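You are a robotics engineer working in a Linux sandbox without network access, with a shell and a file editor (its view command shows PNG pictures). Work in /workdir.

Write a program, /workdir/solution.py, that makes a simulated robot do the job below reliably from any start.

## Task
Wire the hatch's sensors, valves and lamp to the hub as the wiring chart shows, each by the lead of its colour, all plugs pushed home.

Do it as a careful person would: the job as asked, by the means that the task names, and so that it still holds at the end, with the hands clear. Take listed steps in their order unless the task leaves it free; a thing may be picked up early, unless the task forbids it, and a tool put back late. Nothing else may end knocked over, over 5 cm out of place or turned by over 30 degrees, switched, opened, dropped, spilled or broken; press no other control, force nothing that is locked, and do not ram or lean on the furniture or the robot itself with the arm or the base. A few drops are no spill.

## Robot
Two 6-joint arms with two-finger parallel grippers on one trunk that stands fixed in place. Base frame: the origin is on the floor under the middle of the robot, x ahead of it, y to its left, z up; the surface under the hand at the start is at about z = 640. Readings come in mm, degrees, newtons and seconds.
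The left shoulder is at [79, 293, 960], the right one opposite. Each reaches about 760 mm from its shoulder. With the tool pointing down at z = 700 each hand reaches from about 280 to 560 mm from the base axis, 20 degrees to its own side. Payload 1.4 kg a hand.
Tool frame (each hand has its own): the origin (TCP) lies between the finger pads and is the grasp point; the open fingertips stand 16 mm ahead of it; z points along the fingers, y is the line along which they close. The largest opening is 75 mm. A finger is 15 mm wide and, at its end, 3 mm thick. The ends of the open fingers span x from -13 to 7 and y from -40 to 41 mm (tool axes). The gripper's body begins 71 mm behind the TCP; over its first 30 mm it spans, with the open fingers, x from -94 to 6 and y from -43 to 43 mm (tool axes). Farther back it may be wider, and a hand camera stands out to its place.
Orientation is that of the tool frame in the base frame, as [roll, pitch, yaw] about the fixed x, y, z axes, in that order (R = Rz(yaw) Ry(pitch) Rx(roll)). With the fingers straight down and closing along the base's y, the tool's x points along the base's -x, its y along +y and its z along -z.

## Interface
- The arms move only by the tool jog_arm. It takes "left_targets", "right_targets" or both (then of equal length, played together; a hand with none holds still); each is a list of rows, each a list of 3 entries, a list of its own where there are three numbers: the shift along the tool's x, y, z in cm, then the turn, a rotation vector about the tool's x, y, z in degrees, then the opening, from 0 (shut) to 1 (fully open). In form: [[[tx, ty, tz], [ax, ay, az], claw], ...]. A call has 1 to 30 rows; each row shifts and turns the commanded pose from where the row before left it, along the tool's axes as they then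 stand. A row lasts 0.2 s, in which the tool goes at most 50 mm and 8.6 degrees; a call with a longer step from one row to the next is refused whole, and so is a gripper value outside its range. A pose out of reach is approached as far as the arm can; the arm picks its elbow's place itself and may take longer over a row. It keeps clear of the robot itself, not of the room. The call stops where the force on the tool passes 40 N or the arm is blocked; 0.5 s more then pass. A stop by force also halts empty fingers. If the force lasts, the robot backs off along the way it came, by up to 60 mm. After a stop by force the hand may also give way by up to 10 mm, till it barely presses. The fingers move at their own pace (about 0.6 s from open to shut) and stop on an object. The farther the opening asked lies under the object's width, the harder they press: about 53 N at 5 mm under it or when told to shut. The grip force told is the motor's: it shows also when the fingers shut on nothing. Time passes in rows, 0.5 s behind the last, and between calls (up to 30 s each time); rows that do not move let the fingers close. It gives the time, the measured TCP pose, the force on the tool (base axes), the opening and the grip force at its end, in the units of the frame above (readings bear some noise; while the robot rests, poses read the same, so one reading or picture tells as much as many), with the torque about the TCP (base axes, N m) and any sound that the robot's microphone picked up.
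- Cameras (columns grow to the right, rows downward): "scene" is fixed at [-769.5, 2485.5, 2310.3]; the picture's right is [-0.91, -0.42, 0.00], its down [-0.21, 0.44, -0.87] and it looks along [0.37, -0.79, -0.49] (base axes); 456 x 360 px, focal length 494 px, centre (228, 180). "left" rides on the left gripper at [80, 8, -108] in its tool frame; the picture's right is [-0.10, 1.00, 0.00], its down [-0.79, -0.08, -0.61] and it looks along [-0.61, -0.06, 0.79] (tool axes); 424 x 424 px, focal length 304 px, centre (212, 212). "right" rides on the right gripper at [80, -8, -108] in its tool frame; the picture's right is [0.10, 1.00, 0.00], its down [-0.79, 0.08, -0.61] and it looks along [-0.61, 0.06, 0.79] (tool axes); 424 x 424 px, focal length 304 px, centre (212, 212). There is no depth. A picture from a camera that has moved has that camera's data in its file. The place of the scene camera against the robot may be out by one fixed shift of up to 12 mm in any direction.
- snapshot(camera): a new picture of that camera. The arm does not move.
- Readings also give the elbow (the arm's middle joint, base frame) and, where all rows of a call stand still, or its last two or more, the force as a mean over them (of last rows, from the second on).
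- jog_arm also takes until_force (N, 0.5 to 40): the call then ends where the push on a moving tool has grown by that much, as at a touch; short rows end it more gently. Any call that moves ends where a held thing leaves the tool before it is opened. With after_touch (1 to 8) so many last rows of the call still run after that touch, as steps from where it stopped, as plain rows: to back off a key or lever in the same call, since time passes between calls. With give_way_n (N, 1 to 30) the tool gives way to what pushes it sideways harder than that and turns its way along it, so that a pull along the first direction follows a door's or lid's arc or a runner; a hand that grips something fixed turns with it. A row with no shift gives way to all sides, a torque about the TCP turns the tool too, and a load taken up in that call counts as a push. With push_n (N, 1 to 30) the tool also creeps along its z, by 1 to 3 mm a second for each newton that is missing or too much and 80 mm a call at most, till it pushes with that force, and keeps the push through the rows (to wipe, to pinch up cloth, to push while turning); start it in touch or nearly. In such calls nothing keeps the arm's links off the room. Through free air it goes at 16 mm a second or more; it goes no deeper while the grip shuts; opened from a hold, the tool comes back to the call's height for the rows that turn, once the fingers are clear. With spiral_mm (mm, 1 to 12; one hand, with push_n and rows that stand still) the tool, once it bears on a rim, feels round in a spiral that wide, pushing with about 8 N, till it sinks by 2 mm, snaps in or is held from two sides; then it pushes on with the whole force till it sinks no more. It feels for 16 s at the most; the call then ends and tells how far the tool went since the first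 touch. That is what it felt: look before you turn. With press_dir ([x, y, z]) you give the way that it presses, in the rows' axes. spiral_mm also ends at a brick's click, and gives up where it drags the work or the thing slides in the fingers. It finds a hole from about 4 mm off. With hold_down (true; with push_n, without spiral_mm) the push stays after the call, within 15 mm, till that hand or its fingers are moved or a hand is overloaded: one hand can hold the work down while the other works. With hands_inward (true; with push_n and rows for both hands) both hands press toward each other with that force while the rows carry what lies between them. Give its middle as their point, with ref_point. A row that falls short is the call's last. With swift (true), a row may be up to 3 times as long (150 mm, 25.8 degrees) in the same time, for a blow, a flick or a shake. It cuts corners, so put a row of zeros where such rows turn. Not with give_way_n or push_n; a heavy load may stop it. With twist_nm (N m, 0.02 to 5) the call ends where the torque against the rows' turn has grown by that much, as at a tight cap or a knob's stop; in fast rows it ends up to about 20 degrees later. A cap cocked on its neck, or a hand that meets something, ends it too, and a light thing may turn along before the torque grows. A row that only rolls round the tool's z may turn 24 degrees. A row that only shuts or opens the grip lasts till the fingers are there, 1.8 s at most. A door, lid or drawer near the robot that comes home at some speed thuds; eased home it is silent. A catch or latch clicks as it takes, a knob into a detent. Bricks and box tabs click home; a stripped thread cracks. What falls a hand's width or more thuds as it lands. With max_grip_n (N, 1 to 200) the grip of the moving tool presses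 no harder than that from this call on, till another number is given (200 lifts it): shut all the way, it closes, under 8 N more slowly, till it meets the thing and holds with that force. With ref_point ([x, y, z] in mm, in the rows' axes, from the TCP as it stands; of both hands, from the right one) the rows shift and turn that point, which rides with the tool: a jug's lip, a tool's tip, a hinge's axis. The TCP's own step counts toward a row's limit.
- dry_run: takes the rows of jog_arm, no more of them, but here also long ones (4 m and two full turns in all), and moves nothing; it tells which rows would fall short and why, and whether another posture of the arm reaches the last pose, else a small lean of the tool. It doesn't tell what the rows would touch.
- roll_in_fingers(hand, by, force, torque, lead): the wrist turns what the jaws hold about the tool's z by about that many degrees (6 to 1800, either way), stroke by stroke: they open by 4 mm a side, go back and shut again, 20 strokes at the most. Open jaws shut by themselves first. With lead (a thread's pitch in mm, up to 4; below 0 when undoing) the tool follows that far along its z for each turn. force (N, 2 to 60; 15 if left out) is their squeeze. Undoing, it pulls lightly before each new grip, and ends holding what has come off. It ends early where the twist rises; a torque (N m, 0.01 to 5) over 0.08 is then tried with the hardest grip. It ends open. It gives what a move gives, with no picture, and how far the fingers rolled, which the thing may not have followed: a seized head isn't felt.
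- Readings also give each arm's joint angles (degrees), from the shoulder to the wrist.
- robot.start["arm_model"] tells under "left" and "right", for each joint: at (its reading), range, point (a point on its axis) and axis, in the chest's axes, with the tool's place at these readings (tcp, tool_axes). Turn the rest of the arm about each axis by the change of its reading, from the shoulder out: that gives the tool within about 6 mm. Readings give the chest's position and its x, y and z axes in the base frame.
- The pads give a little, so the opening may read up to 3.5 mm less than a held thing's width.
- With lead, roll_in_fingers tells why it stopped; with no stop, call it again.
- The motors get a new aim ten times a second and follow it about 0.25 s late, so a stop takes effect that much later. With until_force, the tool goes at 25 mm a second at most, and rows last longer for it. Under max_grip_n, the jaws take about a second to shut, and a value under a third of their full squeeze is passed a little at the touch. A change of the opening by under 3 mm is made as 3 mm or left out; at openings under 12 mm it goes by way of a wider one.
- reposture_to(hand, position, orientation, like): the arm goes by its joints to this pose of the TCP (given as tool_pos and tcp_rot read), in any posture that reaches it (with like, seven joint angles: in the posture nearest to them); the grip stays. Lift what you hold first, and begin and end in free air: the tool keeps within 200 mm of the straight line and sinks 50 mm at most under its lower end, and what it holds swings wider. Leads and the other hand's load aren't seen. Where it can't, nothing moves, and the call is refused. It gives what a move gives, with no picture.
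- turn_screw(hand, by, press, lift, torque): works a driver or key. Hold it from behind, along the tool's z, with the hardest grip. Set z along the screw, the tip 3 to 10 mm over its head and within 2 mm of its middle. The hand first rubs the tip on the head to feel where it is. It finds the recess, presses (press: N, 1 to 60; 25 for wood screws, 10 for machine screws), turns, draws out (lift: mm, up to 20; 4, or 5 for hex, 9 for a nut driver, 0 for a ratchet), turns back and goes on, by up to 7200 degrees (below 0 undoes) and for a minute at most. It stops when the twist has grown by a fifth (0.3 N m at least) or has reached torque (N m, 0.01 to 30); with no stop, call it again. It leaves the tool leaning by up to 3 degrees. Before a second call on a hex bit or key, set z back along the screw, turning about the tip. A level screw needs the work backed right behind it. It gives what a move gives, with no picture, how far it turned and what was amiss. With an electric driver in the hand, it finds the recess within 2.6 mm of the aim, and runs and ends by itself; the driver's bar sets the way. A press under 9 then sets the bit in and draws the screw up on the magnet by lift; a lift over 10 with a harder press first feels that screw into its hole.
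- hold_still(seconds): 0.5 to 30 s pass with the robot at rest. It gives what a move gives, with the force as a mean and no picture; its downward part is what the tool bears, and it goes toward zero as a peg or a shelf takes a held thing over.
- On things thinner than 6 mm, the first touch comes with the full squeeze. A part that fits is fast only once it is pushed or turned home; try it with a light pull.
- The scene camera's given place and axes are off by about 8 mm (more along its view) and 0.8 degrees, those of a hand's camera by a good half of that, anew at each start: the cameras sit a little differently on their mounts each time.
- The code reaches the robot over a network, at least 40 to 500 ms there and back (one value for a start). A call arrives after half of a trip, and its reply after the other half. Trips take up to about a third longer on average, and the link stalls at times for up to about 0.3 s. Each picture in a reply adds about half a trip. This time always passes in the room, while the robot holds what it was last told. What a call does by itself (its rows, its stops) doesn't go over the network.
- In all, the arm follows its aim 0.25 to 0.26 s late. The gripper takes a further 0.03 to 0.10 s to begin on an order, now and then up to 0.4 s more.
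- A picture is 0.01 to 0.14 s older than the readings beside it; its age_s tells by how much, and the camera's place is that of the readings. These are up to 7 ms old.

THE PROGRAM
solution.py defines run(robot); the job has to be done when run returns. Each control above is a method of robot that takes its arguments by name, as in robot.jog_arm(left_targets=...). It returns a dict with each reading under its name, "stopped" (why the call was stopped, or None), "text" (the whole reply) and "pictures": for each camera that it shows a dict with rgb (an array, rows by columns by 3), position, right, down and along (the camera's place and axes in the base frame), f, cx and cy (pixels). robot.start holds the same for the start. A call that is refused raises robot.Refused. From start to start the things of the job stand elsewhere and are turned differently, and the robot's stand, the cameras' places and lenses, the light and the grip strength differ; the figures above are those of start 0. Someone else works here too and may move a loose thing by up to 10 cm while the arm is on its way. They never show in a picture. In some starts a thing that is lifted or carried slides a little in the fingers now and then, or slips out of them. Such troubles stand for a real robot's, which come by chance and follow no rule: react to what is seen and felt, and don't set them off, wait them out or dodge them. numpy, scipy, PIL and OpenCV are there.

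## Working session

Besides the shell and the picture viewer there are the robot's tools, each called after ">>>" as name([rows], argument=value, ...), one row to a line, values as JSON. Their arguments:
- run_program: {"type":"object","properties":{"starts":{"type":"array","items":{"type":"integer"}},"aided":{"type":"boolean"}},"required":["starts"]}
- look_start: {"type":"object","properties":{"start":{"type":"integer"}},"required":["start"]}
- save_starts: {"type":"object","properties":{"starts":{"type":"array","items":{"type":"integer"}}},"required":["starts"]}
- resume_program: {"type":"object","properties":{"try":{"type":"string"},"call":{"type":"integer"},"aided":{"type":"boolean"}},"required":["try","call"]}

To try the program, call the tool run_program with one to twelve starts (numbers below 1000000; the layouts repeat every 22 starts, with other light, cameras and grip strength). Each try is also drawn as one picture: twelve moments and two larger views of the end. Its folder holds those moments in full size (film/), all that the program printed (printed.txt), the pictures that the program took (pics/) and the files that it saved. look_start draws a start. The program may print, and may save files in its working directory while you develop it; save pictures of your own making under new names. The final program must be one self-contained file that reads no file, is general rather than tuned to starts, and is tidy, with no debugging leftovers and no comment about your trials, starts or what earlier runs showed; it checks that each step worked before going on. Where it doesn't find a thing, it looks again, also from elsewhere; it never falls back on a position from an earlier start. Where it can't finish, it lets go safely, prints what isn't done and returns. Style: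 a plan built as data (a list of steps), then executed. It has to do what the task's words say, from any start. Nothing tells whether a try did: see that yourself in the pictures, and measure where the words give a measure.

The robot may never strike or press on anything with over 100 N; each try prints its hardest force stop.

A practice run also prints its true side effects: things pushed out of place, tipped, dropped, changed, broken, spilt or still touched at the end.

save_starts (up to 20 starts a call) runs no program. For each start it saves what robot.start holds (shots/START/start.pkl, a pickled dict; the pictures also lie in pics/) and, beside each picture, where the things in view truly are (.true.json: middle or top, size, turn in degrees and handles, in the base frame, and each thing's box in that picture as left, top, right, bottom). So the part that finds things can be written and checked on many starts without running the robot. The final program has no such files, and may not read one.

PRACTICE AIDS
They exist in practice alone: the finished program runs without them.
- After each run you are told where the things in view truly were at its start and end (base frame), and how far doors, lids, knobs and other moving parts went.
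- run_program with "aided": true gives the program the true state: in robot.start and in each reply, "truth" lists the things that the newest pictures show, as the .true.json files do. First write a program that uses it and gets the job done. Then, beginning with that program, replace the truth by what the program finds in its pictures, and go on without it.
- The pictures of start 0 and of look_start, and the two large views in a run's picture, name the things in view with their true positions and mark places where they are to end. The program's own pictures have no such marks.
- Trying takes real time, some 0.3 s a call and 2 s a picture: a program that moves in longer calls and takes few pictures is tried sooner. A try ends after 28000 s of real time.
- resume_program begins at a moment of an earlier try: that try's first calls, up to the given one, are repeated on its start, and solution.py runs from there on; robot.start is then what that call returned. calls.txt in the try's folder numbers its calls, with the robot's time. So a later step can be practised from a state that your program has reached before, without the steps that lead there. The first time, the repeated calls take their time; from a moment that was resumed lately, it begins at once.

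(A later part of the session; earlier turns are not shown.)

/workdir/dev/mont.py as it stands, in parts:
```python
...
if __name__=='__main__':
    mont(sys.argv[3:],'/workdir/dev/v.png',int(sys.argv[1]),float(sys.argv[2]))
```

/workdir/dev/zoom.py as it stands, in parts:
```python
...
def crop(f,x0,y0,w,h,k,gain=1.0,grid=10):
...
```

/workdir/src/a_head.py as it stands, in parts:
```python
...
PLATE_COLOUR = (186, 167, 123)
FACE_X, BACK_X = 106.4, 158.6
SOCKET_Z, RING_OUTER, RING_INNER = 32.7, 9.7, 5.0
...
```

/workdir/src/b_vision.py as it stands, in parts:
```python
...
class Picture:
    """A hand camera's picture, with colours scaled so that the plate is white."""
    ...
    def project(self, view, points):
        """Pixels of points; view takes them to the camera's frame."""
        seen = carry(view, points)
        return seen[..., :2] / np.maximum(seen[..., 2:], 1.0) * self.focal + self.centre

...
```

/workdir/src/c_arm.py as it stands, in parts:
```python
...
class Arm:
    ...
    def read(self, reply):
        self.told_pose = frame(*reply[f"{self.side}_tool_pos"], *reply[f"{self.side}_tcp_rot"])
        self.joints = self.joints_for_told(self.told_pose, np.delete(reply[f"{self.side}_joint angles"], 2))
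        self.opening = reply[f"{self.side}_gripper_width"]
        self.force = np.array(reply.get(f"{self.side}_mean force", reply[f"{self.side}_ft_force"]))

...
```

>>> run_program(starts=[1,8], aided=true)

```text
start 1: the program ran to its end; ended at 178 s after 120 calls; force stops 0; side effects: none; picture: runs/004_start1/film.png
truly, at the start (base frame, mm): yellow lead middle [372.0, -66.0, 650.0]; yellow plug middle [381.0, 180.0, 654.0], turned 178.0 degrees; yellow plug middle [362.0, -313.0, 654.0], turned -179.0 degrees; green lead middle [267.0, 8.0, 650.0]; green plug middle [276.0, 254.0, 654.0], turned 179.0 degrees; green plug middle [257.0, -239.0, 654.0], turned 179.0 degrees; orange lead middle [444.0, -69.0, 650.0]; orange plug middle [453.0, 177.0, 654.0], turned 178.0 degrees; orange plug middle [434.0, -316.0, 654.0], turned -179.0 degrees; blue lead middle [339.0, 5.0, 650.0]; blue plug middle [348.0, 251.0, 654.0], turned -178.0 degrees; blue plug middle [329.0, -242.0, 654.0], turned 180.0 degrees; purple lead middle [411.0, 2.0, 650.0]; purple plug middle [420.0, 249.0, 654.0], turned 178.0 degrees; purple plug middle [401.0, -245.0, 654.0], turned -179.0 degrees; red lead middle [300.0, -64.0, 650.0]
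truly, at the end (base frame, mm): yellow lead middle [372.0, -66.0, 650.0]; yellow plug middle [381.0, 180.0, 654.0], turned 178.0 degrees; yellow plug middle [362.0, -313.0, 654.0], turned 179.0 degrees; green lead middle [267.0, 8.0, 650.0]; green plug middle [276.0, 254.0, 654.0], turned 178.0 degrees; green plug middle [257.0, -239.0, 654.0], turned 179.0 degrees; orange lead middle [414.0, -69.0, 654.0]; orange plug middle [455.0, 168.0, 654.0], turned 172.0 degrees; orange plug middle [479.0, -275.0, 656.0], turned 44.0 degrees; blue lead middle [340.0, 5.0, 651.0]; blue plug middle [351.0, 251.0, 654.0], turned 178.0 degrees; blue plug middle [331.0, -242.0, 654.0], turned -2.0 degrees; purple lead middle [397.0, 6.0, 654.0]; purple plug middle [499.0, 208.0, 657.0], turned 150.0 degrees; purple plug middle [403.0, -233.0, 654.0], turned 6.0 degrees; red lead middle [300.0, -64.0, 650.0]

start 8: the program ran to its end; ended at 119 s after 120 calls; force stops 0; side effects: none; picture: runs/004_start8/film.png
truly, at the start (base frame, mm): yellow lead middle [365.0, -51.0, 650.0]; yellow plug middle [365.0, 196.0, 654.0], turned -180.0 degrees; yellow plug middle [364.0, -297.0, 654.0], turned -177.0 degrees; green lead middle [257.0, 20.0, 650.0]; green plug middle [257.0, 266.0, 654.0], turned -179.0 degrees; green plug middle [256.0, -227.0, 654.0], turned -179.0 degrees; orange lead middle [437.0, -51.0, 650.0]; orange plug middle [437.0, 196.0, 654.0], turned -180.0 degrees; orange plug middle [436.0, -298.0, 654.0], turned -177.0 degrees; blue lead middle [329.0, 19.0, 650.0]; blue plug middle [329.0, 266.0, 654.0], turned -176.0 degrees; blue plug middle [328.0, -227.0, 654.0], turned -178.0 degrees; purple lead middle [401.0, 19.0,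 650.0]; purple plug middle [401.0, 266.0, 654.0], turned -180.0 degrees; purple plug middle [400.0, -228.0, 654.0], turned -177.0 degrees; red lead middle [293.0, -51.0, 650.0]
truly, at the end (base frame, mm): yellow lead middle [365.0, -51.0, 650.0]; yellow plug middle [365.0, 196.0, 654.0], turned -180.0 degrees; yellow plug middle [364.0, -298.0, 654.0], turned -177.0 degrees; green lead middle [257.0, 20.0, 650.0]; green plug middle [257.0, 266.0, 654.0], turned -179.0 degrees; green plug middle [256.0, -227.0, 654.0], turned -179.0 degrees; orange lead middle [410.0, -50.0, 652.0]; orange plug middle [439.0, 188.0, 654.0], turned 177.0 degrees; orange plug middle [481.0, -259.0, 654.0], turned 56.0 degrees; blue lead middle [329.0, 19.0, 650.0]; blue plug middle [329.0, 266.0, 654.0], turned -178.0 degrees; blue plug middle [328.0, -227.0, 654.0], turned -179.0 degrees; purple lead middle [387.0, 24.0, 655.0]; purple plug middle [482.0, 229.0, 657.0], turned 153.0 degrees; purple plug middle [401.0, -215.0, 654.0], turned 8.0 degrees; red lead middle [293.0, -51.0, 650.0]
```

```bash
cd /workdir; head -125 runs/004_start8/log.txt | sed -e 's/  */ /g; s/\[ /[/g' -e 's/ sd .*//' -e 's/ q \[[^]]*\]//' | cut -c1-220
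```

```text
 1 mount left [0.8 2.3 12.4 -0.8 -0.1 -0.1] 0.79 [0.8 2.3 12.4 -0.8 -0.1 -0.1]
 2 seek plate True
 2 pic 1 left step [-0.0 -0.0 0.0 -0.0 -0.0 -0.0] share 0.97 n 287
 5 jog 2 left 6 t 2.80 at [-71.4 230.3 200.6 0.6 15.2 0.8] lag [0.9 1.9 -2.4 -2.0 -3.9 -6.3] F [-2.7 1.1 -0.4] w 75.00 0.00 {"left joints allow a turn about the tool's z of": [130.0, -110.0]}
 6 mount left [0.1 -0.2 0.1 -0.1 -0.0 -0.0] 0.96 [0.8 2.1 12.5 -0.9 -0.1 -0.1]
 6 pic 2 left step [-2.0 -0.3 -0.6 -0.3 -0.3 -0.3] share 0.98 n 129
 7 jog 4 left 4 t 4.40 at [-81.2 231.3 130.7 0.6 15.0 0.9] lag [2.4 3.3 -4.2 -0.4 -4.5 -6.2] F [-0.6 0.1 0.9] w 40.00 0.10 {"left joints allow a turn about the tool's z of": [130.0, -110.0]}
 8 mount left [0.4 0.7 -0.1 0.3 -0.2 -0.0] 0.96 [1.2 2.8 12.3 -0.6 -0.3 -0.1]
 8 pic 3 left step [-0.9 0.4 -0.3 -0.1 -0.1 -0.1] share 1.00 n 20
 11 jog 6 left 9 t 6.90 at [-1.7 230.2 98.3 0.2 -29.1 -24.3] lag [-1.1 -2.8 2.7 -7.4 -7.0 -6.1] F [0.9 -0.8 -1.0] w 28.00 0.00 {"left joints allow a turn about the tool's z of": [110.0, -130.0]}
 12 pic 4 left step [-0.1 -0.9 -1.0 -0.2 0.6 0.2] share 0.96 n 283
 15 jog 8 left 10 t 9.60 at [0.1 228.2 82.0 -0.4 -19.9 34.3] lag [0.9 5.3 -3.8 3.8 5.2 8.8] F [-2.2 1.1 1.4] w 28.00 0.10 {"left joints allow a turn about the tool's z of": [170.0, -70.0]}
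 16 pic 5 left step [-0.1 -0.5 -0.7 -0.1 0.4 -0.1] share 1.00 n 112
 16 fix [0.0 -0.3 0.1 -1.3 -0.7 1.2 -0.0 -0.5 -2.6 -0.5 -8.5 11.5 -3.0 0.2 -0.1 -1.0 -0.5 0.2 0.2 0.0 0.3 -0.1]
 19 jog 10 left 8 t 11.90 at [-97.0 439.8 246.1 1.3 -2.0 3.7] lag [1.6 0.5 -7.6 19.3 -9.3 -20.4] F [0.7 0.1 -1.3] w 28.00 0.00 {"left joints allow a turn about the tool's z of": [90.0, -150.0]}
 20 mount right [-1.5 -1.0 -6.3 -0.4 -0.3 0.3] 0.92 [-1.5 -1.0 -6.3 -0.4 -0.3 0.3]
 21 seek plate True
 21 pic 6 right step [-0.2 -0.0 0.0 -0.0 0.0 -0.0] share 0.94 n 300
 23 jog 12 right 6 t 15.00 at [-69.3 -205.8 201.5 -0.7 15.0 -0.7] lag [-0.7 -0.7 4.8 -5.3 -4.7 -7.2] F [-1.8 -0.8 0.6] w 75.00 0.10 {"right joints allow a turn about the tool's z of": [110.0, -130.0]}
 24 mount right [0.0 -0.1 0.1 -0.1 -0.0 0.0] 0.95 [-1.5 -1.1 -6.2 -0.5 -0.3 0.3]
 24 pic 7 right step [-6.9 0.8 -0.9 0.7 -0.2 0.1] share 0.95 n 120
 25 jog 14 right 4 t 16.60 at [-81.6 -206.9 132.9 -0.5 15.1 -0.5] lag [0.5 5.8 -2.6 -5.2 -3.8 -4.4] F [-1.0 -0.4 1.0] w 40.00 0.10 {"right joints allow a turn about the tool's z of": [110.0, -130.0]}
 26 mount right [-0.3 0.6 -0.1 0.2 0.1 0.0] 0.95 [-1.8 -0.5 -6.4 -0.2 -0.2 0.4]
 26 pic 8 right step [-0.4 -0.2 -0.1 0.0 -0.1 0.1] share 1.00 n 31
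 29 jog 16 right 9 t 19.10 at [-3.0 -206.4 99.0 0.1 -29.1 24.3] lag [-1.2 0.1 0.3 -8.3 -4.9 -6.1] F [0.4 0.7 0.5] w 28.00 0.10 {"right joints allow a turn about the tool's z of": [140.0, -100.0]}
 30 pic 9 right step [0.5 0.4 -0.1 0.1 0.8 0.2] share 0.87 n 294
 33 jog 18 right 10 t 22.00 at [1.3 -205.0 81.2 0.7 -20.0 -34.4] lag [2.0 3.4 -3.2 7.6 5.9 9.7] F [-1.0 -1.3 1.1] w 28.00 0.10 {"right joints allow a turn about the tool's z of": [70.0, -170.0]}
 34 pic 10 right step [-0.2 0.0 -0.8 0.0 0.2 0.0] share 0.81 n 68
 34 fix [0.0 -0.1 -0.2 1.1 0.5 2.8 0.1 -0.1 -3.0 -0.0 1.0 8.6 -4.3 0.0 0.0 2.8 -0.3 -0.4 0.2 -0.1 0.2 0.1]
 36 jog 20 right 7 t 24.10 at [-91.4 -407.5 247.9 -1.7 0.2 -4.9] lag [-0.2 -5.8 4.1 15.7 -11.8 -23.2] F [-0.1 0.1 -1.5] w 28.00 0.00 {"right joints allow a turn about the tool's z of": [150.0, -90.0]}
 38 jog 21 left 9 t 26.40 at [-17.9 220.9 170.8 -0.1 9.3 -0.6] lag [0.8 3.4 -1.3 4.8 -1.6 6.6] F [-2.9 0.2 0.2] w 28.00 0.10 {"left joints allow a turn about the tool's z of": [130.0, -110.0]}
 39 pic 11 left step [0.4 -0.5 0.2 0.1 -0.0 0.1] share 1.00 n 140
 39 plugs [array([0.0, 306.5, 6.2, -0.0, -0.0, 90.1])]
 43 jog 23 left 15 t 30.20 at [-0.8 270.0 62.0 0.7 -29.5 89.4] lag [0.3 1.2 2.7 -6.1 6.2 5.1] F [-0.2 0.5 1.5] w 28.00 0.10 {"left joints allow a turn about the tool's z of": [230.0, -10.0]}
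 45 pic 12 left step [1.2 -0.4 -0.8 0.2 -0.4 -0.1] share 0.90 n 40
 45 plug [-0.8 305.6 6.2 -0.0 0.0 90.6] 0.93
 46 jog 25 left 3 t 31.50 at [-1.4 270.9 30.3 -0.1 -29.8 90.5] lag [0.9 5.5 -4.8 0.5 7.6 7.5] F [-0.7 -0.2 1.2] w 28.00 0.00 {"left joints allow a turn about the tool's z of": [230.0, -10.0]}
 47 pic 13 left step [0.9 -0.1 -0.1 0.1 -0.1 0.0] share 0.95 n 21
 47 plug [-0.2 306.1 6.2 -0.0 0.0 90.4] 0.88
 49 jog 27 left 4 t 33.00 at [-0.2 271.7 14.8 0.2 -30.3 90.4] lag [0.6 2.3 -2.6 -1.6 6.1 4.7] F [-1.6 1.0 2.1] w 28.00 0.00 {"left joints allow a turn about the tool's z of": [230.0, -10.0]}
 50 pic 14 left step [0.1 0.5 0.1 0.1 -0.1 -0.0] share 1.00 n 20
 50 plug [-0.2 305.8 6.2 0.0 -0.0 90.1] 0.93 hand in plug [1.3 0.8 -1.0 0.2 -0.2 0.5]
 52 jog 29 left 2 t 34.30 at [-0.3 272.3 14.6 -0.0 -30.2 90.6] lag [0.9 2.4 -3.9 1.4 5.7 5.0] F [-0.1 -0.0 2.1] w 11.40 53.90 {"left joints allow a turn about the tool's z of": [230.0, -10.0]}
 53 pic 15 left step [0.2 0.3 0.1 0.0 -0.0 -0.0] share 1.00 n 19
 53 held [0.2 0.5 1.8 -0.0 -2.1 1.2] 0.75 vs socket [-115.6 87.5 -26.0 -0.0 -2.3 91.8]
 58 jog 31 left 6 t 36.30 at [0.5 272.4 82.2 -0.2 -30.2 90.6] lag [0.2 -3.4 -0.6 6.4 -0.9 0.6] F [2.3 -0.9 -2.1] w 11.40 54.10 {"left joints allow a turn about the tool's z of": [230.0, -10.0]}
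 59 pic 16 left step [2.1 -0.3 -0.7 0.0 -0.2 -0.0] share 0.98 n 45
 59 held [0.9 0.3 1.4 -0.0 -1.3 0.7] 0.75 vs socket [-114.2 86.7 41.1 -0.2 -1.6 91.2]
 74 jog 33 left 18 t 40.60 at [46.1 220.8 43.7 0.1 -28.6 0.0] lag [0.1 3.2 1.6 -6.5 -3.7 -5.8] F [-1.9 0.1 1.9] w 11.40 53.90 {"left joints allow a turn about the tool's z of": [130.0, -110.0]}
 75 pic 17 left step [0.4 -0.5 -0.2 -0.1 0.1 0.0] share 0.93 n 114
 75 held [0.4 0.4 1.4 -0.0 -1.5 0.9] 0.88 vs socket [-31.5 0.7 2.0 0.2 0.1 0.9]
 80 jog 35 left 5 t 42.30 at [60.6 219.0 42.2 0.0 -29.1 -1.0] lag [-2.0 2.3 0.5 2.3 -5.5 -4.9] F [-2.6 0.1 1.6] w 11.40 53.90 {"left joints allow a turn about the tool's z of": [130.0, -110.0]}
 81 pic 18 left step [0.1 -0.4 -0.1 -0.1 0.1 0.0] share 0.93 n 107
 81 held [0.2 0.5 1.9 -0.0 -2.3 1.1] 0.85 vs socket [-18.2 -1.3 1.1 -0.0 -1.4 0.1]
 86 jog 37 left 4 t 43.80 at [66.6 221.0 42.4 -0.1 -27.7 -0.9] lag [-0.8 4.0 -2.1 3.6 -4.7 -5.7] F [-2.6 0.7 2.1] w 11.40 54.50 {"left joints allow a turn about the tool's z of": [130.0, -110.0]}
 87 pic 19 left step [0.3 -0.3 -0.0 -0.1 0.1 0.0] share 0.92 n 104
 87 held [-0.2 0.5 2.4 -0.0 -3.3 1.1] 0.88 vs socket [-12.9 0.8 0.9 -0.1 -0.9 0.2]
 92 jog 39 left 5 t 45.60 at [70.8 220.6 41.4 -0.2 -26.8 -1.2] lag [0.3 3.1 -2.1 5.5 -2.4 -3.6] F [-3.0 0.2 1.8] w 11.40 53.70 {"left joints allow a turn about the tool's z of": [130.0, -110.0]}
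 92 pic 20 left step [0.1 -0.2 -0.0 -0.0 0.1 0.0] share 0.92 n 100
 92 held [-0.3 0.4 2.6 -0.0 -3.6 0.9] 0.88 vs socket [-9.2 -0.1 -0.2 -0.1 -0.4 -0.4]
 96 jog 41 left 4 t 47.10 at [72.2 220.9 41.9 -0.1 -26.5 -1.3] lag [0.1 5.2 -3.8 2.0 -2.5 -3.1] F [-6.2 0.5 9.2] w 11.40 54.20 {"left joints allow a turn about the tool's z of": [130.0, -110.0]}
 98 pic 21 left step [-0.1 -0.6 -0.2 -0.0 0.0 0.0] share 0.91 n 98
 98 held [-0.7 0.3 3.2 0.0 -4.5 0.7] 0.88 vs socket [-8.1 -0.0 0.7 -0.0 -1.0 -0.7]
 102 jog 43 left 4 t 48.60 at [72.4 220.7 42.4 -0.1 -25.8 -1.4] lag [-0.1 7.3 -4.2 -6.6 -1.0 -2.9] F [-6.9 0.4 8.6] w 11.40 54.40 {"left joints allow a turn about the tool's z of": [130.0, -110.0]}
 103 pic 22 left step [-0.2 -0.4 -0.3 -0.0 0.0 0.0] share 0.91 n 97
 103 held [-0.8 0.5 3.4 -0.0 -4.8 0.9] 0.88 vs socket [-8.3 0.1 1.1 0.0 -0.7 -0.5]
 107 jog 45 left 4 t 50.10 at [73.0 220.8 41.8 -0.0 -24.8 -1.5] lag [-0.1 5.8 0.5 -19.7 1.1 -2.8] F [-10.7 0.6 15.5] w 11.40 54.00 {"left joints allow a turn about the tool's z of": [130.0, -110.0]}
 107 pic 23 left step [-0.1 -0.6 -1.1 0.0 0.0 0.0] share 0.91 n 99
 108 held [-0.8 0.4 3.5 -0.0 -4.9 0.8] 0.88 vs socket [-8.0 0.1 0.6 0.0 0.2 -0.7]
 111 jog 47 left 4 t 51.60 at [72.9 220.7 42.0 0.0 -24.3 -1.6] lag [-0.6 6.1 0.0 -25.6 1.3 -2.8] F [-12.2 0.7 18.4] w 11.40 54.10 {"left joints allow a turn about the tool's z of": [130.0, -110.0]}
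 112 pic 24 left step [0.1 -0.8 -0.9 0.0 0.0 0.1] share 0.91 n 100
 112 held [-0.8 0.3 3.8 0.0 -5.4 0.6] 0.88 vs socket [-7.9 0.0 0.3 0.2 0.3 -1.0]
 116 jog 49 left 4 t 53.10 at [73.4 220.9 41.9 0.1 -23.6 -1.8] lag [-0.3 6.6 0.8 -33.8 2.9 -2.0] F [-12.6 0.7 18.1] w 11.40 53.70 {"left joints allow a turn about the tool's z of": [130.0, -110.0]}
 117 pic 25 left step [0.5 -0.6 -0.9 0.0 0.1 0.0] share 0.91 n 98
 117 held [-0.9 0.4 4.4 0.0 -6.2 0.8] 0.88 vs socket [-8.0 0.1 0.0 0.1 0.2 -0.9]
 120 jog 51 left 4 t 54.60 at [73.4 221.0 41.3 -0.0 -22.9 -1.8] lag [-0.2 7.0 0.1 -39.1 4.9 -2.3] F [-12.7 0.6 17.4] w 11.40 54.30 {"left joints allow a turn about the tool's z of": [130.0, -110.0]}
 121 pic 26 left step [0.5 -0.6 -0.6 0.1 0.1 0.0] share 0.92 n 97
 121 held [-1.2 0.4 5.3 0.0 -7.5 0.7] 0.88 vs socket [-8.2 0.1 -0.1 0.1 -0.4 -1.1]
 125 jog 53 left 4 t 56.10 at [73.6 221.0 40.1 -0.0 -22.2 -1.9] lag [-0.6 6.3 0.3 -45.6 6.2 -2.1] F [-13.4 0.5 17.9] w 11.40 53.80 {"left joints allow a turn about the tool's z of": [130.0, -110.0]}
 125 pic 27 left step [0.8 -0.7 -0.7 0.1 0.1 0.0] share 0.92 n 96
 125 held [-1.6 0.2 6.5 0.1 -9.2 0.4] 0.85 vs socket [-8.5 -0.0 0.0 0.1 -1.5 -1.5]
 129 jog 55 left 4 t 57.60 at [73.6 221.0 39.6 -0.0 -21.6 -1.9] lag [-0.8 6.4 -0.2 -51.3 6.9 -2.7] F [-14.0 0.8 17.7] w 11.40 54.70 {"left joints allow a turn about the tool's z of": [130.0, -110.0]}
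 130 pic 28 left step [1.1 -0.7 -0.8 0.1 0.1 0.1] share 0.92 n 95
 130 held [-2.0 0.4 7.4 0.0 -10.6 0.5] 0.85 vs socket [-8.7 0.1 -0.1 0.1 -2.1 -1.4]
 135 jog 57 left 4 t 59.20 at [73.4 220.9 38.3 -0.0 -20.9 -2.0] lag [-1.2 5.0 0.5 -57.5 8.2 -2.5] F [-14.4 0.3 17.8] w 11.40 54.00 {"left joints allow a turn about the tool's z of": [130.0, -110.0]}
 136 pic 29 left step [1.2 -0.7 -0.7 0.1 0.1 0.1] share 0.91 n 96
 136 held [-2.7 0.5 8.9 -0.0 -12.8 0.7] 0.85 vs socket [-9.2 0.3 -0.4 0.1 -3.7 -1.3]
 139 jog 59 left 4 t 60.70 at [73.6 220.8 38.2 -0.0 -20.2 -2.0] lag [-1.5 5.4 1.3 -65.6 9.1 -3.2] F [-15.1 0.7 17.6] w 11.40 53.90 {"left joints allow a turn about the tool's z of": [130.0, -110.0]}
 141 pic 30 left step [1.6 -0.6 -0.5 0.1 0.2 0.1] share 0.91 n 93
 141 held [-2.9 0.6 9.4 -0.0 -13.5 0.8] 0.85 vs socket [-9.2 0.3 -0.4 0.1 -3.8 -1.3]
 145 jog 61 left 4 t 62.30 at [73.6 220.9 37.4 -0.1 -19.8 -2.0] lag [-1.6 6.5 -2.0 -67.2 10.6 -3.4] F [-14.8 1.1 18.0] w 11.40 54.20 {"left joints allow a turn about the tool's z of": [130.0, -110.0]}
 146 pic 31 left step [1.4 -0.8 -0.9 0.1 0.1 0.1] share 0.91 n 89
 146 held [-3.2 0.6 10.0 -0.0 -14.5 0.7] 0.85 vs socket [-9.2 0.3 -0.5 0.1 -4.3 -1.4]
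 152 jog 63 left 9 t 64.80 at [72.4 220.6 38.6 -0.5 -19.4 -1.9] lag [1.1 2.0 0.0 -5.3 4.8 -0.4] F [-2.8 -0.9 7.5] w 11.40 54.90 {"left joints allow a turn about the tool's z of": [130.0, -110.0]}
 153 pic 32 left step [0.4 -0.1 0.2 0.0 0.1 -0.0] share 0.91 n 88
 153 held [-3.3 0.7 10.3 -0.0 -14.9 0.8] 0.85 vs socket [-9.4 0.6 0.0 -0.3 -4.3 -1.2]
 158 jog 65 left 2 t 66.60 at [73.6 220.8 38.4 -0.5 -19.4 -1.9] lag [1.1 2.8 -0.1 -5.9 5.8 -0.4] F [0.5 -0.4 0.2] w 26.40 0.10 {"left joints allow a turn about the tool's z of": [130.0, -110.0]}
 159 pic 33 left step [0.7 0.5 0.8 -0.0 0.1 0.0] share 0.93 n 94
 159 held [-1.4 0.9 11.7 -0.1 -15.2 0.9] 0.07 vs socket [-7.2 1.0 1.1 -0.3 -4.6 -1.2]
 162 jog 67 left 7 t 68.70 at [71.4 221.7 76.2 -0.6 -19.7 -1.9] lag [1.5 -5.0 3.7 4.4 0.9 1.5] F [3.3 -0.7 -1.9] w 26.40 0.10 {"left joints allow a turn about the tool's z of": [130.0, -110.0]}
 163 pic 34 left step [0.8 0.8 1.0 -0.1 0.2 -0.1] share 0.93 n 123
 163 seated [11.6 1.1 1.9 -0.0 -0.8 0.4] 0.25
 165 jog 69 left 4 t 70.20 at [35.7 221.7 135.6 -0.6 -19.5 -2.4] lag [2.3 -7.5 12.0 -4.5 4.2 7.3] F [2.5 -0.6 -1.2] w 26.40 0.00 {"left joints allow a turn about the tool's z of": [130.0, -110.0]}
 167 jog 70 left 7 t 72.20 at [-92.6 441.4 245.3 1.5 -1.7 3.0] lag [-1.5 -7.8 3.1 17.2 -10.2 -17.5] F [0.8 0.2 -0.6] w 26.40 0.10 {"left joints allow a turn about the tool's z of": [90.0, -150.0]}
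 170 jog 71 right 8 t 74.30 at [-19.2 -221.0 169.8 -0.2 9.4 0.7] lag [-0.6 3.1 -3.8 5.8 -3.6 6.3] F [-3.0 -0.1 0.4] w 28.00 0.10 {"right joints allow a turn about the tool's z of": [110.0, -130.0]}
 170 pic 35 right step [-0.2 0.3 0.0 -0.1 0.0 -0.1] share 0.97 n 155
 170 plugs [array([38.3, -305.3, 6.2, 0.0, 0.0, -89.6])]
 175 jog 73 right 15 t 78.10 at [36.6 -270.3 60.7 -0.5 -29.4 -88.9] lag [2.5 2.0 -3.2 2.3 6.1 8.9] F [0.2 -0.9 1.5] w 28.00 0.10 {"right joints allow a turn about the tool's z of": [20.0, -220.0]}
 176 pic 36 right step [0.6 0.1 -0.2 0.0 -0.3 -0.1] share 0.88 n 56
 176 plug [38.6 -304.4 6.2 -0.0 -0.0 -89.5] 1.00
 178 jog 75 right 3 t 79.40 at [36.6 -269.6 29.6 -0.2 -30.1 -89.4] lag [3.0 2.3 -5.9 3.7 5.5 8.9] F [-1.4 -0.9 1.4] w 28.00 0.00 {"right joints allow a turn about the tool's z of": [10.0, -220.0]}
 178 pic 37 right step [0.3 -0.2 -0.5 0.2 -0.2 -0.2] share 0.86 n 43
 179 plug [38.2 -304.3 6.2 -0.0 -0.0 -89.5] 1.00
 180 jog 77 right 4 t 80.90 at [37.6 -268.2 16.2 -0.1 -30.1 -89.4] lag [1.4 2.4 -4.8 0.9 5.0 6.9] F [-2.1 -0.9 1.9] w 28.00 0.10 {"right joints allow a turn about the tool's z of": [10.0, -220.0]}
 181 pic 38 right step [0.5 -0.1 0.2 -0.1 -0.2 0.0] share 0.86 n 42
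 181 plug [38.4 -302.9 6.2 0.0 -0.0 -89.7] 0.97 hand in plug [0.8 0.1 -0.1 0.2 -0.1 0.1]
 184 jog 79 right 2 t 82.20 at [38.8 -268.3 15.3 0.2 -30.3 -89.7] lag [1.1 0.4 -1.0 -1.2 4.1 6.5] F [-2.5 -1.0 2.4] w 10.80 53.90 {"right joints allow a turn about the tool's z of": [10.0, -220.0]}
 185 pic 39 right step [0.6 0.0 0.0 -0.1 -0.1 0.1] share 0.86 n 42
 185 held [0.3 -0.4 0.3 0.0 -1.0 -0.4] 0.82 vs socket [-75.5 -83.4 -26.3 0.3 -1.2 -90.0]
 191 jog 81 right 6 t 84.20 at [38.2 -267.8 82.1 0.3 -30.2 -89.8] lag [-0.4 -4.2 -2.7 6.4 0.5 -0.9] F [1.2 0.4 -1.7] w 10.80 53.80 {"right joints allow a turn about the tool's z of": [20.0, -220.0]}
 192 pic 40 right step [0.1 0.5 0.8 -0.1 0.1 0.2] share 0.91 n 67
 192 held [0.5 -0.5 0.5 0.0 -1.7 -0.5] 0.80 vs socket [-75.9 -84.2 39.9 0.4 -1.6 -90.3]
 206 jog 83 right 18 t 88.50 at [44.5 -220.7 42.2 -0.0 -28.3 -0.2] lag [-0.2 0.3 -3.7 2.1 -3.9 -6.8] F [-1.6 0.0 2.1] w 10.80 54.60 {"right joints allow a turn about the tool's z of": [110.0, -130.0]}
 207 pic 41 right step [-0.4 1.1 -0.2 0.0 0.2 0.1] share 0.87 n 100
 207 held [0.6 -0.6 0.5 0.0 -1.7 -1.0] 0.80 vs socket [-34.9 -0.8 0.3 -0.2 0.1 -1.2]
```

View /workdir/runs/004_start8/film.png

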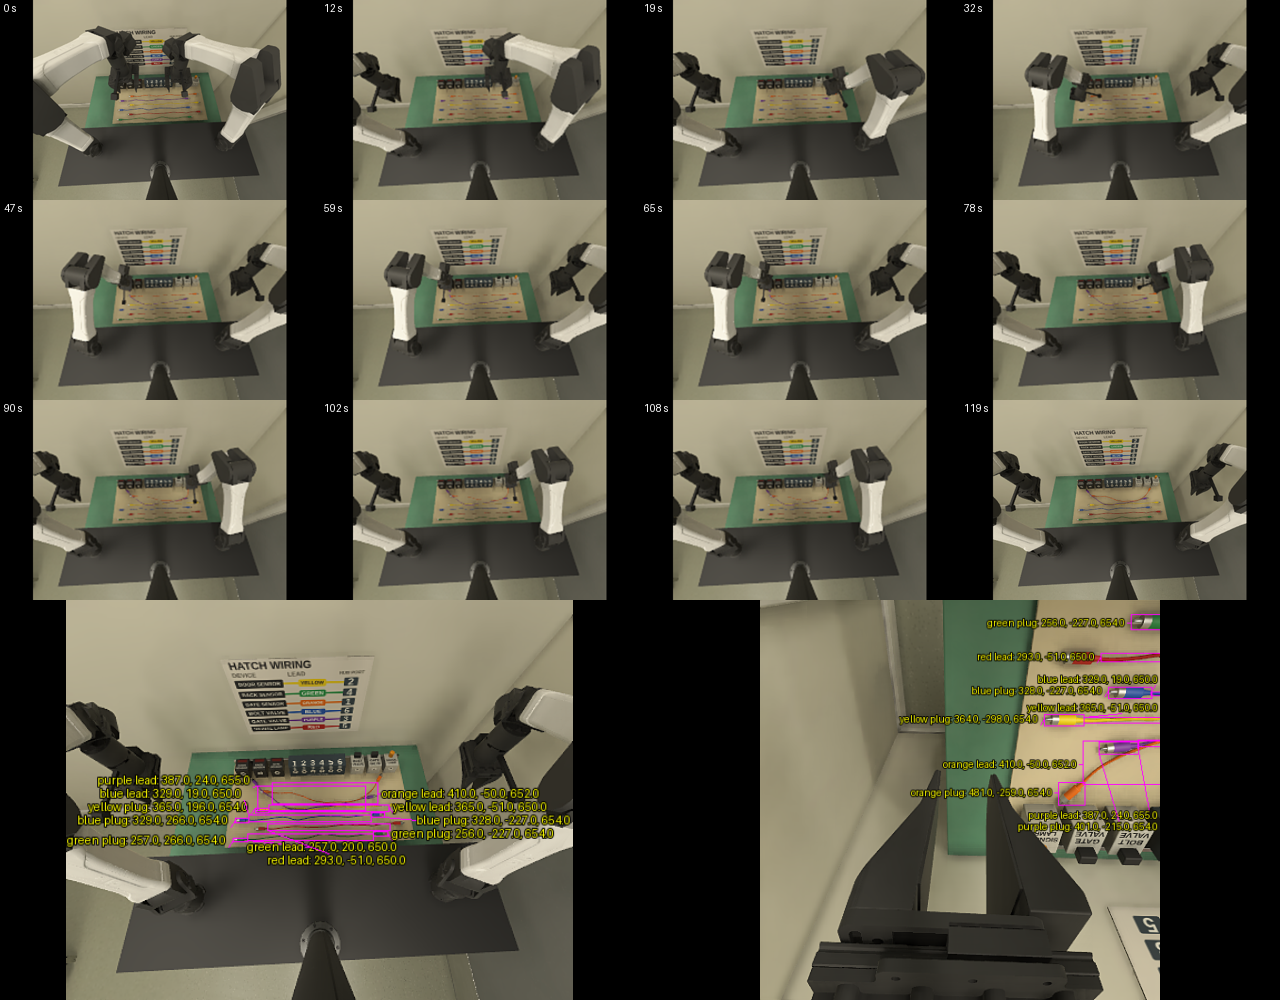

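```bash
cd /workdir; cat > dev/ov.py <<'E'
import sys,cv2,numpy as np,glob
# ov.py run cols crop(x0,y0,x1,y1 in 2x upright px | all) scale numbers (r prefix = raw)
run=glob.glob('/workdir/runs/'+sys.argv[1])[0]; cols=int(sys.argv[2]); crop=(0,0,848,848) if sys.argv[3]=='all' else tuple(map(int,sys.argv[3].split(','))); k=float(sys.argv[4]); ims=[]
for n in sys.argv[5:]:
    if n[0]=='r':
        fs=sorted(f for f in glob.glob(run+'/pics/*.png') if '/000_' not in f); a=cv2.resize(cv2.imread(fs[int(n[1:])-1])[::-1,::-1],None,fx=2,fy=2,interpolation=cv2.INTER_CUBIC)
    else: a=cv2.imread(f'{run}/ov/{int(n):03d}.jpg')
    a=cv2.resize(a[crop[1]:crop[3],crop[0]:crop[2]],None,fx=k,fy=k,interpolation=cv2.INTER_CUBIC if k>1 else cv2.INTER_AREA)
    cv2.putText(a,n,(3,12),0,0.45,(0,255,255),1); ims.append(a)
while len(ims)%cols: ims.append(ims[0]*0)
cv2.imwrite('/workdir/dev/v.png',np.vstack([np.hstack(ims[i:i+cols]) for i in range(0,len(ims),cols)]))
E
ls runs/004_start8/pics | head -8; python dev/ov.py 004_start8 4 300,300,560,580 1.4 14 15 16 17 r17 r19 r21 r24 19 21 24 31
```

```text
000_left.json
000_left.png
000_right.json
000_right.png
000_scene.json
000_scene.png
001_left.json
001_left.png
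```

View /workdir/dev/v.png

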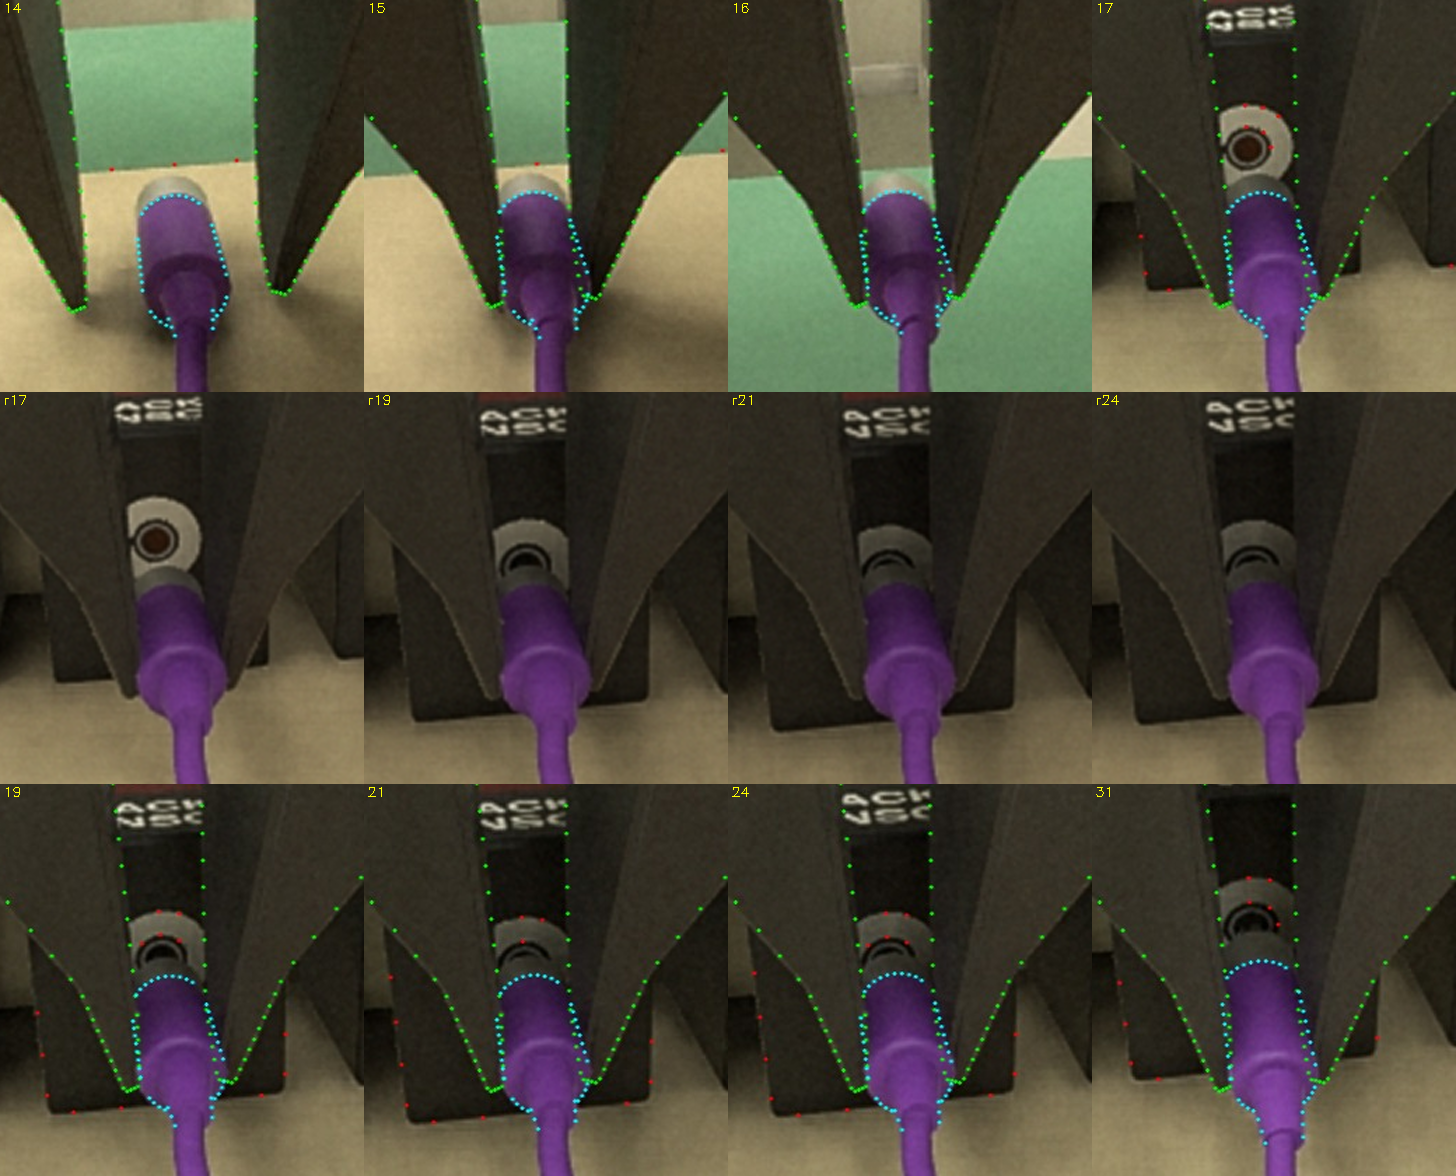

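```bash
cd /workdir; cat > dev/rect.py <<'E'
import sys,glob
exec(open('/workdir/src/a_head.py').read()+open('/workdir/src/b_vision.py').read())
def load(run,n):
    run=glob.glob('/workdir/runs/'+run)[0]
    fs=sorted((f for f in glob.glob(run+'/pics/*.png') if '/000_' not in f),key=lambda f:int(os.path.basename(f).split('_')[0]))
    d=pickle.load(open(f'{run}/ov/{n:03d}.pkl','rb')); import json; c=json.load(open(fs[n-1][:-4]+'.json'))
    rgb=cv2.imread(fs[n-1])[...,::-1]
    p=Picture(dict(rgb=rgb,f=d.get('f',303.5),cx=212,cy=212),d['colour']); p.view=d['view']; p.number=n; p.d=d; return p
def rect(p,o,u,v,hu,hv,k):
    a,b=np.meshgrid(np.arange(-hu,hu,1/k),np.arange(-hv,hv,1/k)); P=np.array(o)+a[...,None]*u+b[...,None]*v
    uv=p.project(p.view,P.reshape(-1,3)).reshape(a.shape+(2,))
    return (cv2.remap(p.rgb,np.float32(uv-.5),None,cv2.INTER_CUBIC)*PLATE_COLOUR).clip(0,255).astype(np.uint8)[...,::-1]
def grid(ims,cols,out='/workdir/dev/v.png'):
    ims=list(ims)
    while len(ims)%cols: ims.append(ims[0]*0)
    cv2.imwrite(out,np.vstack([np.hstack(ims[i:i+cols]) for i in range(0,len(ims),cols)]))
E
python - <<'E'
exec(open('/workdir/dev/rect.py').read())
ims=[]
for run in('004_start8','004_start1'):
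  for n,ys in((4,[220,155,85,51]),(17,[285,220,155]),(9,[-220,-155,-85,-51]),(41,[-285,-220,-155])):
    p=load(run,n)
    for y in ys: ims.append(rect(p,[FACE_X,y,SOCKET_Z],[0,-1,0],[0,0,-1],14,14,7))
grid(ims,7)
E
```

```text
(no output)
```

View /workdir/dev/v.png

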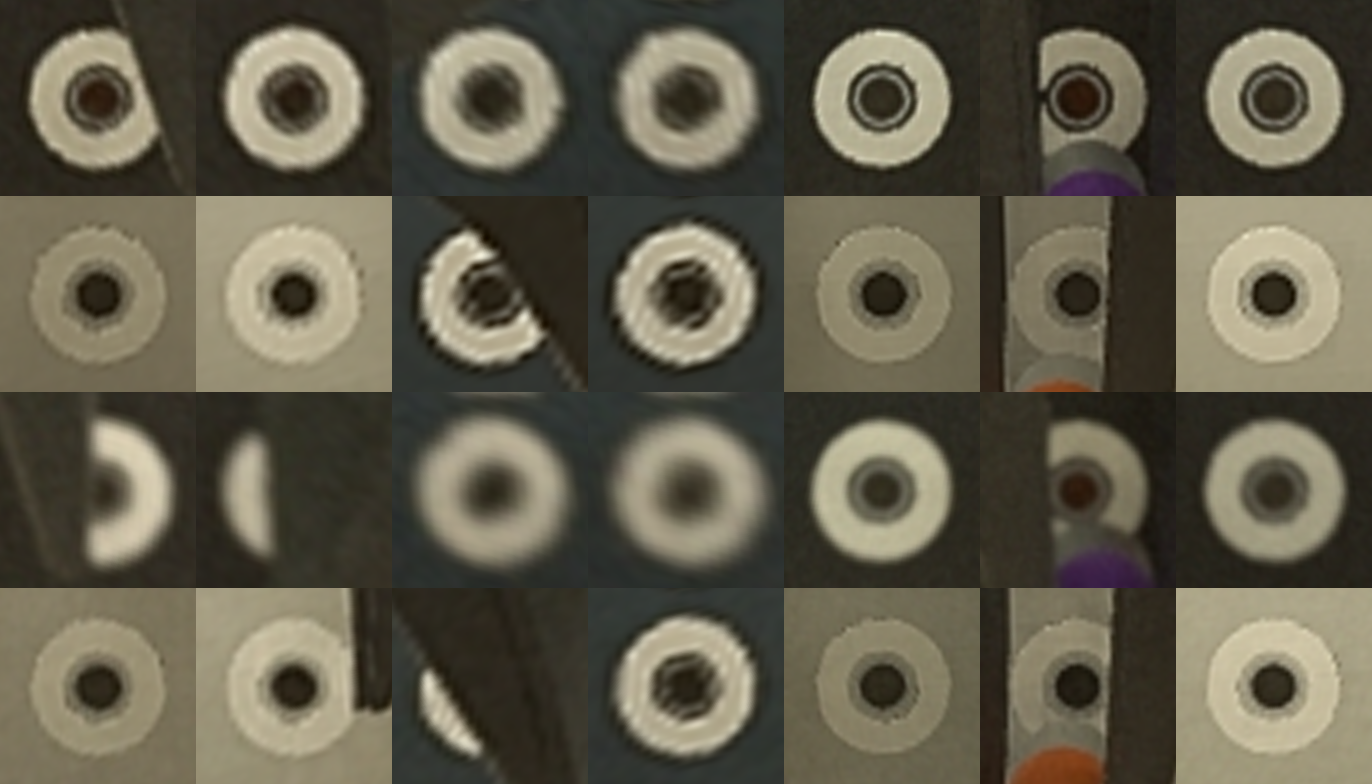

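```bash
cd /workdir; ls runs/004_start8; sed -n 36,42p runs/004_start8/calls.txt | cut -c1-400; cat dev/stiff.py; for s in 8 1; do grep -E "held|F \[ ?-?[0-9][0-9]" runs/004_start$s/log.txt | sed -e 's/  */ /g; s/\[ /[/g' -e 's/ {.*//' -e 's/ q \[[^]]*\]//' | grep held | awk 'NR%17>=2 && NR%17<=9' ; done
```

```text
calls.txt
film
film.png
log.txt
ov
pics
printed.txt
solution.py
36 42.4 s snapshot
37 43.8 s jog_arm
38 43.9 s snapshot
39 45.6 s jog_arm
40 45.6 s snapshot
41 47.1 s jog_arm
42 47.1 s snapshot
from vis import *
for s in (1,8,11,12):
  Tp,L=pickle.load(open(f'runs/003_start{s}/log.pkl','rb'))
  for h in('left','right'):
    C=Chain(L[0]['arm_model'][h],np.array(L[0]['chest position'])); A=[];B=[];Ms=[]
    for r in L[1:]:
        if 'cmd' not in r:
            if h in r['pictures']:
                M=inv(toolT(last,h))@camT(r['pictures'][h]); Ms.append(np.r_[M[:3,3],Rot.from_matrix(M[:3,:3]).as_euler('xyz',degrees=True)])
            continue
        last=r
        q=joints(r,h); qm=C.ik(toolT(r,h),q); qc=C.ik(mk(*r['cmd'][h]),q); J=C.fk(qm)[1]
        A.append(qm-qc); B.append(J.T@np.r_[np.array(r.get(h+'_mean force',r[h+'_ft_force']))/1000,r[h+'_moment']])
    A=np.array(A);B=np.array(B)
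    print(s,h,'K',np.array([np.polyfit(A[:,j],B[:,j],1)[0] for j in range(6)]).round(),'corr',np.array([np.corrcoef(A[:,j],B[:,j])[0,1] for j in range(6)]),'tau sd',B.std(0),'lag mean',np.degrees(A.mean(0)))
    print('      ',np.median(Ms,0),np.std(Ms,0))
print(nominal('left')[:3,3],Rot.from_matrix(nominal('left')[:3,:3]).as_euler('xyz',degrees=True))
 59 held [0.9 0.3 1.4 -0.0 -1.3 0.7] 0.75 vs socket [-114.2 86.7 41.1 -0.2 -1.6 91.2]
 75 held [0.4 0.4 1.4 -0.0 -1.5 0.9] 0.88 vs socket [-31.5 0.7 2.0 0.2 0.1 0.9]
 81 held [0.2 0.5 1.9 -0.0 -2.3 1.1] 0.85 vs socket [-18.2 -1.3 1.1 -0.0 -1.4 0.1]
 87 held [-0.2 0.5 2.4 -0.0 -3.3 1.1] 0.88 vs socket [-12.9 0.8 0.9 -0.1 -0.9 0.2]
 92 held [-0.3 0.4 2.6 -0.0 -3.6 0.9] 0.88 vs socket [-9.2 -0.1 -0.2 -0.1 -0.4 -0.4]
 98 held [-0.7 0.3 3.2 0.0 -4.5 0.7] 0.88 vs socket [-8.1 -0.0 0.7 -0.0 -1.0 -0.7]
 103 held [-0.8 0.5 3.4 -0.0 -4.8 0.9] 0.88 vs socket [-8.3 0.1 1.1 0.0 -0.7 -0.5]
 108 held [-0.8 0.4 3.5 -0.0 -4.9 0.8] 0.88 vs socket [-8.0 0.1 0.6 0.0 0.2 -0.7]
 159 held [-1.4 0.9 11.7 -0.1 -15.2 0.9] 0.07 vs socket [-7.2 1.0 1.1 -0.3 -4.6 -1.2]
 185 held [0.3 -0.4 0.3 0.0 -1.0 -0.4] 0.82 vs socket [-75.5 -83.4 -26.3 0.3 -1.2 -90.0]
 192 held [0.5 -0.5 0.5 0.0 -1.7 -0.5] 0.80 vs socket [-75.9 -84.2 39.9 0.4 -1.6 -90.3]
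 207 held [0.6 -0.6 0.5 0.0 -1.7 -1.0] 0.80 vs socket [-34.9 -0.8 0.3 -0.2 0.1 -1.2]
 213 held [0.8 -0.7 0.4 0.0 -1.8 -1.2] 0.80 vs socket [-16.0 0.5 0.8 0.1 -0.8 -0.1]
 218 held [0.9 -0.6 0.4 0.0 -2.1 -1.1] 0.78 vs socket [-12.1 -0.4 0.9 0.2 -0.2 0.3]
 224 held [1.0 -0.5 0.5 0.0 -2.2 -0.9] 0.80 vs socket [-9.2 -0.1 -0.4 -0.0 0.3 0.4]
 228 held [1.1 -0.4 0.5 0.0 -2.3 -0.9] 0.80 vs socket [-7.9 0.1 -0.9 -0.1 0.5 0.4]
 277 held [-0.3 -0.8 7.9 0.1 -14.5 -1.3] 0.82 vs socket [-8.1 -0.4 -1.3 -0.5 -5.6 0.1]
 284 held [-0.3 -0.7 8.2 0.0 -15.1 -1.2] 0.82 vs socket [-8.6 -0.6 -1.8 -0.5 -6.0 0.2]
 288 held [-1.2 -0.7 7.5 0.1 -15.0 -1.2] 0.00 vs socket [-8.4 -0.4 -1.6 -0.4 -6.0 0.2]
 75 held [-0.2 0.3 0.6 -0.0 0.1 0.4] 0.78 vs socket [-116.1 85.1 41.6 -0.1 0.3 90.6]
 93 held [-0.9 0.6 1.2 -0.0 -0.7 0.9] 0.85 vs socket [-31.2 0.5 2.1 -0.0 -0.6 1.0]
 101 held [-1.4 0.4 1.8 -0.0 -1.7 0.7] 0.88 vs socket [-19.7 -0.2 1.3 0.0 -1.9 -0.0]
 109 held [-1.8 0.6 2.0 -0.0 -1.9 1.0] 0.85 vs socket [-13.6 0.9 0.1 0.2 0.1 0.4]
 117 held [-2.2 0.6 2.2 -0.0 -2.3 0.9] 0.85 vs socket [-10.7 0.3 1.7 0.0 0.1 -0.3]
 123 held [-2.3 0.5 2.5 0.0 -2.7 0.6] 0.80 vs socket [-10.6 0.2 1.7 0.1 0.2 -0.7]
 130 held [-2.5 0.6 2.6 -0.0 -2.6 0.8] 0.85 vs socket [-10.7 0.4 1.5 0.2 1.0 -0.5]
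 137 held [-2.6 0.6 2.7 0.0 -2.7 0.7] 0.85 vs socket [-10.7 0.5 1.1 0.2 1.7 -0.8]
 215 held [-3.3 0.4 11.5 0.1 -15.1 0.0] 0.10 vs socket [-6.7 0.7 2.4 -0.1 -5.8 -1.7]
 247 held [0.9 -0.4 0.6 0.0 -0.7 -0.4] 0.75 vs socket [-74.3 -84.0 -26.5 0.3 -0.8 -90.2]
 257 held [1.1 -0.5 0.7 0.0 -1.2 -0.5] 0.80 vs socket [-74.3 -84.7 42.4 0.2 -0.9 -90.3]
 275 held [1.1 -0.4 0.8 0.0 -1.3 -0.6] 0.75 vs socket [-32.8 -1.1 1.8 -0.1 0.0 -0.6]
 284 held [1.2 -0.5 0.7 0.0 -1.4 -0.9] 0.78 vs socket [-18.0 0.6 1.6 -0.0 -0.9 -0.4]
 292 held [1.3 -0.4 0.8 0.0 -1.6 -0.8] 0.78 vs socket [-11.9 0.6 -0.0 -0.0 -0.2 0.1]
 299 held [1.4 -0.4 0.9 0.0 -1.8 -0.7] 0.80 vs socket [-9.8 0.0 -0.6 -0.1 0.2 0.2]
 308 held [1.4 -0.5 1.1 0.0 -2.2 -0.8] 0.78 vs socket [-8.9 -0.2 0.5 -0.1 0.4 0.1]
 386 held [-0.9 -0.7 8.8 0.1 -14.1 -1.0] 0.80 vs socket [-9.6 -0.5 -0.1 -0.2 -5.6 0.3]
 394 held [-0.9 -0.7 9.1 0.1 -14.8 -1.0] 0.80 vs socket [-9.8 -0.7 0.5 0.0 -6.1 0.3]
 400 held [-1.6 -0.6 8.6 0.1 -14.6 -1.0] 0.00 vs socket [-10.6 -0.7 0.0 0.0 -5.9 0.4]
```

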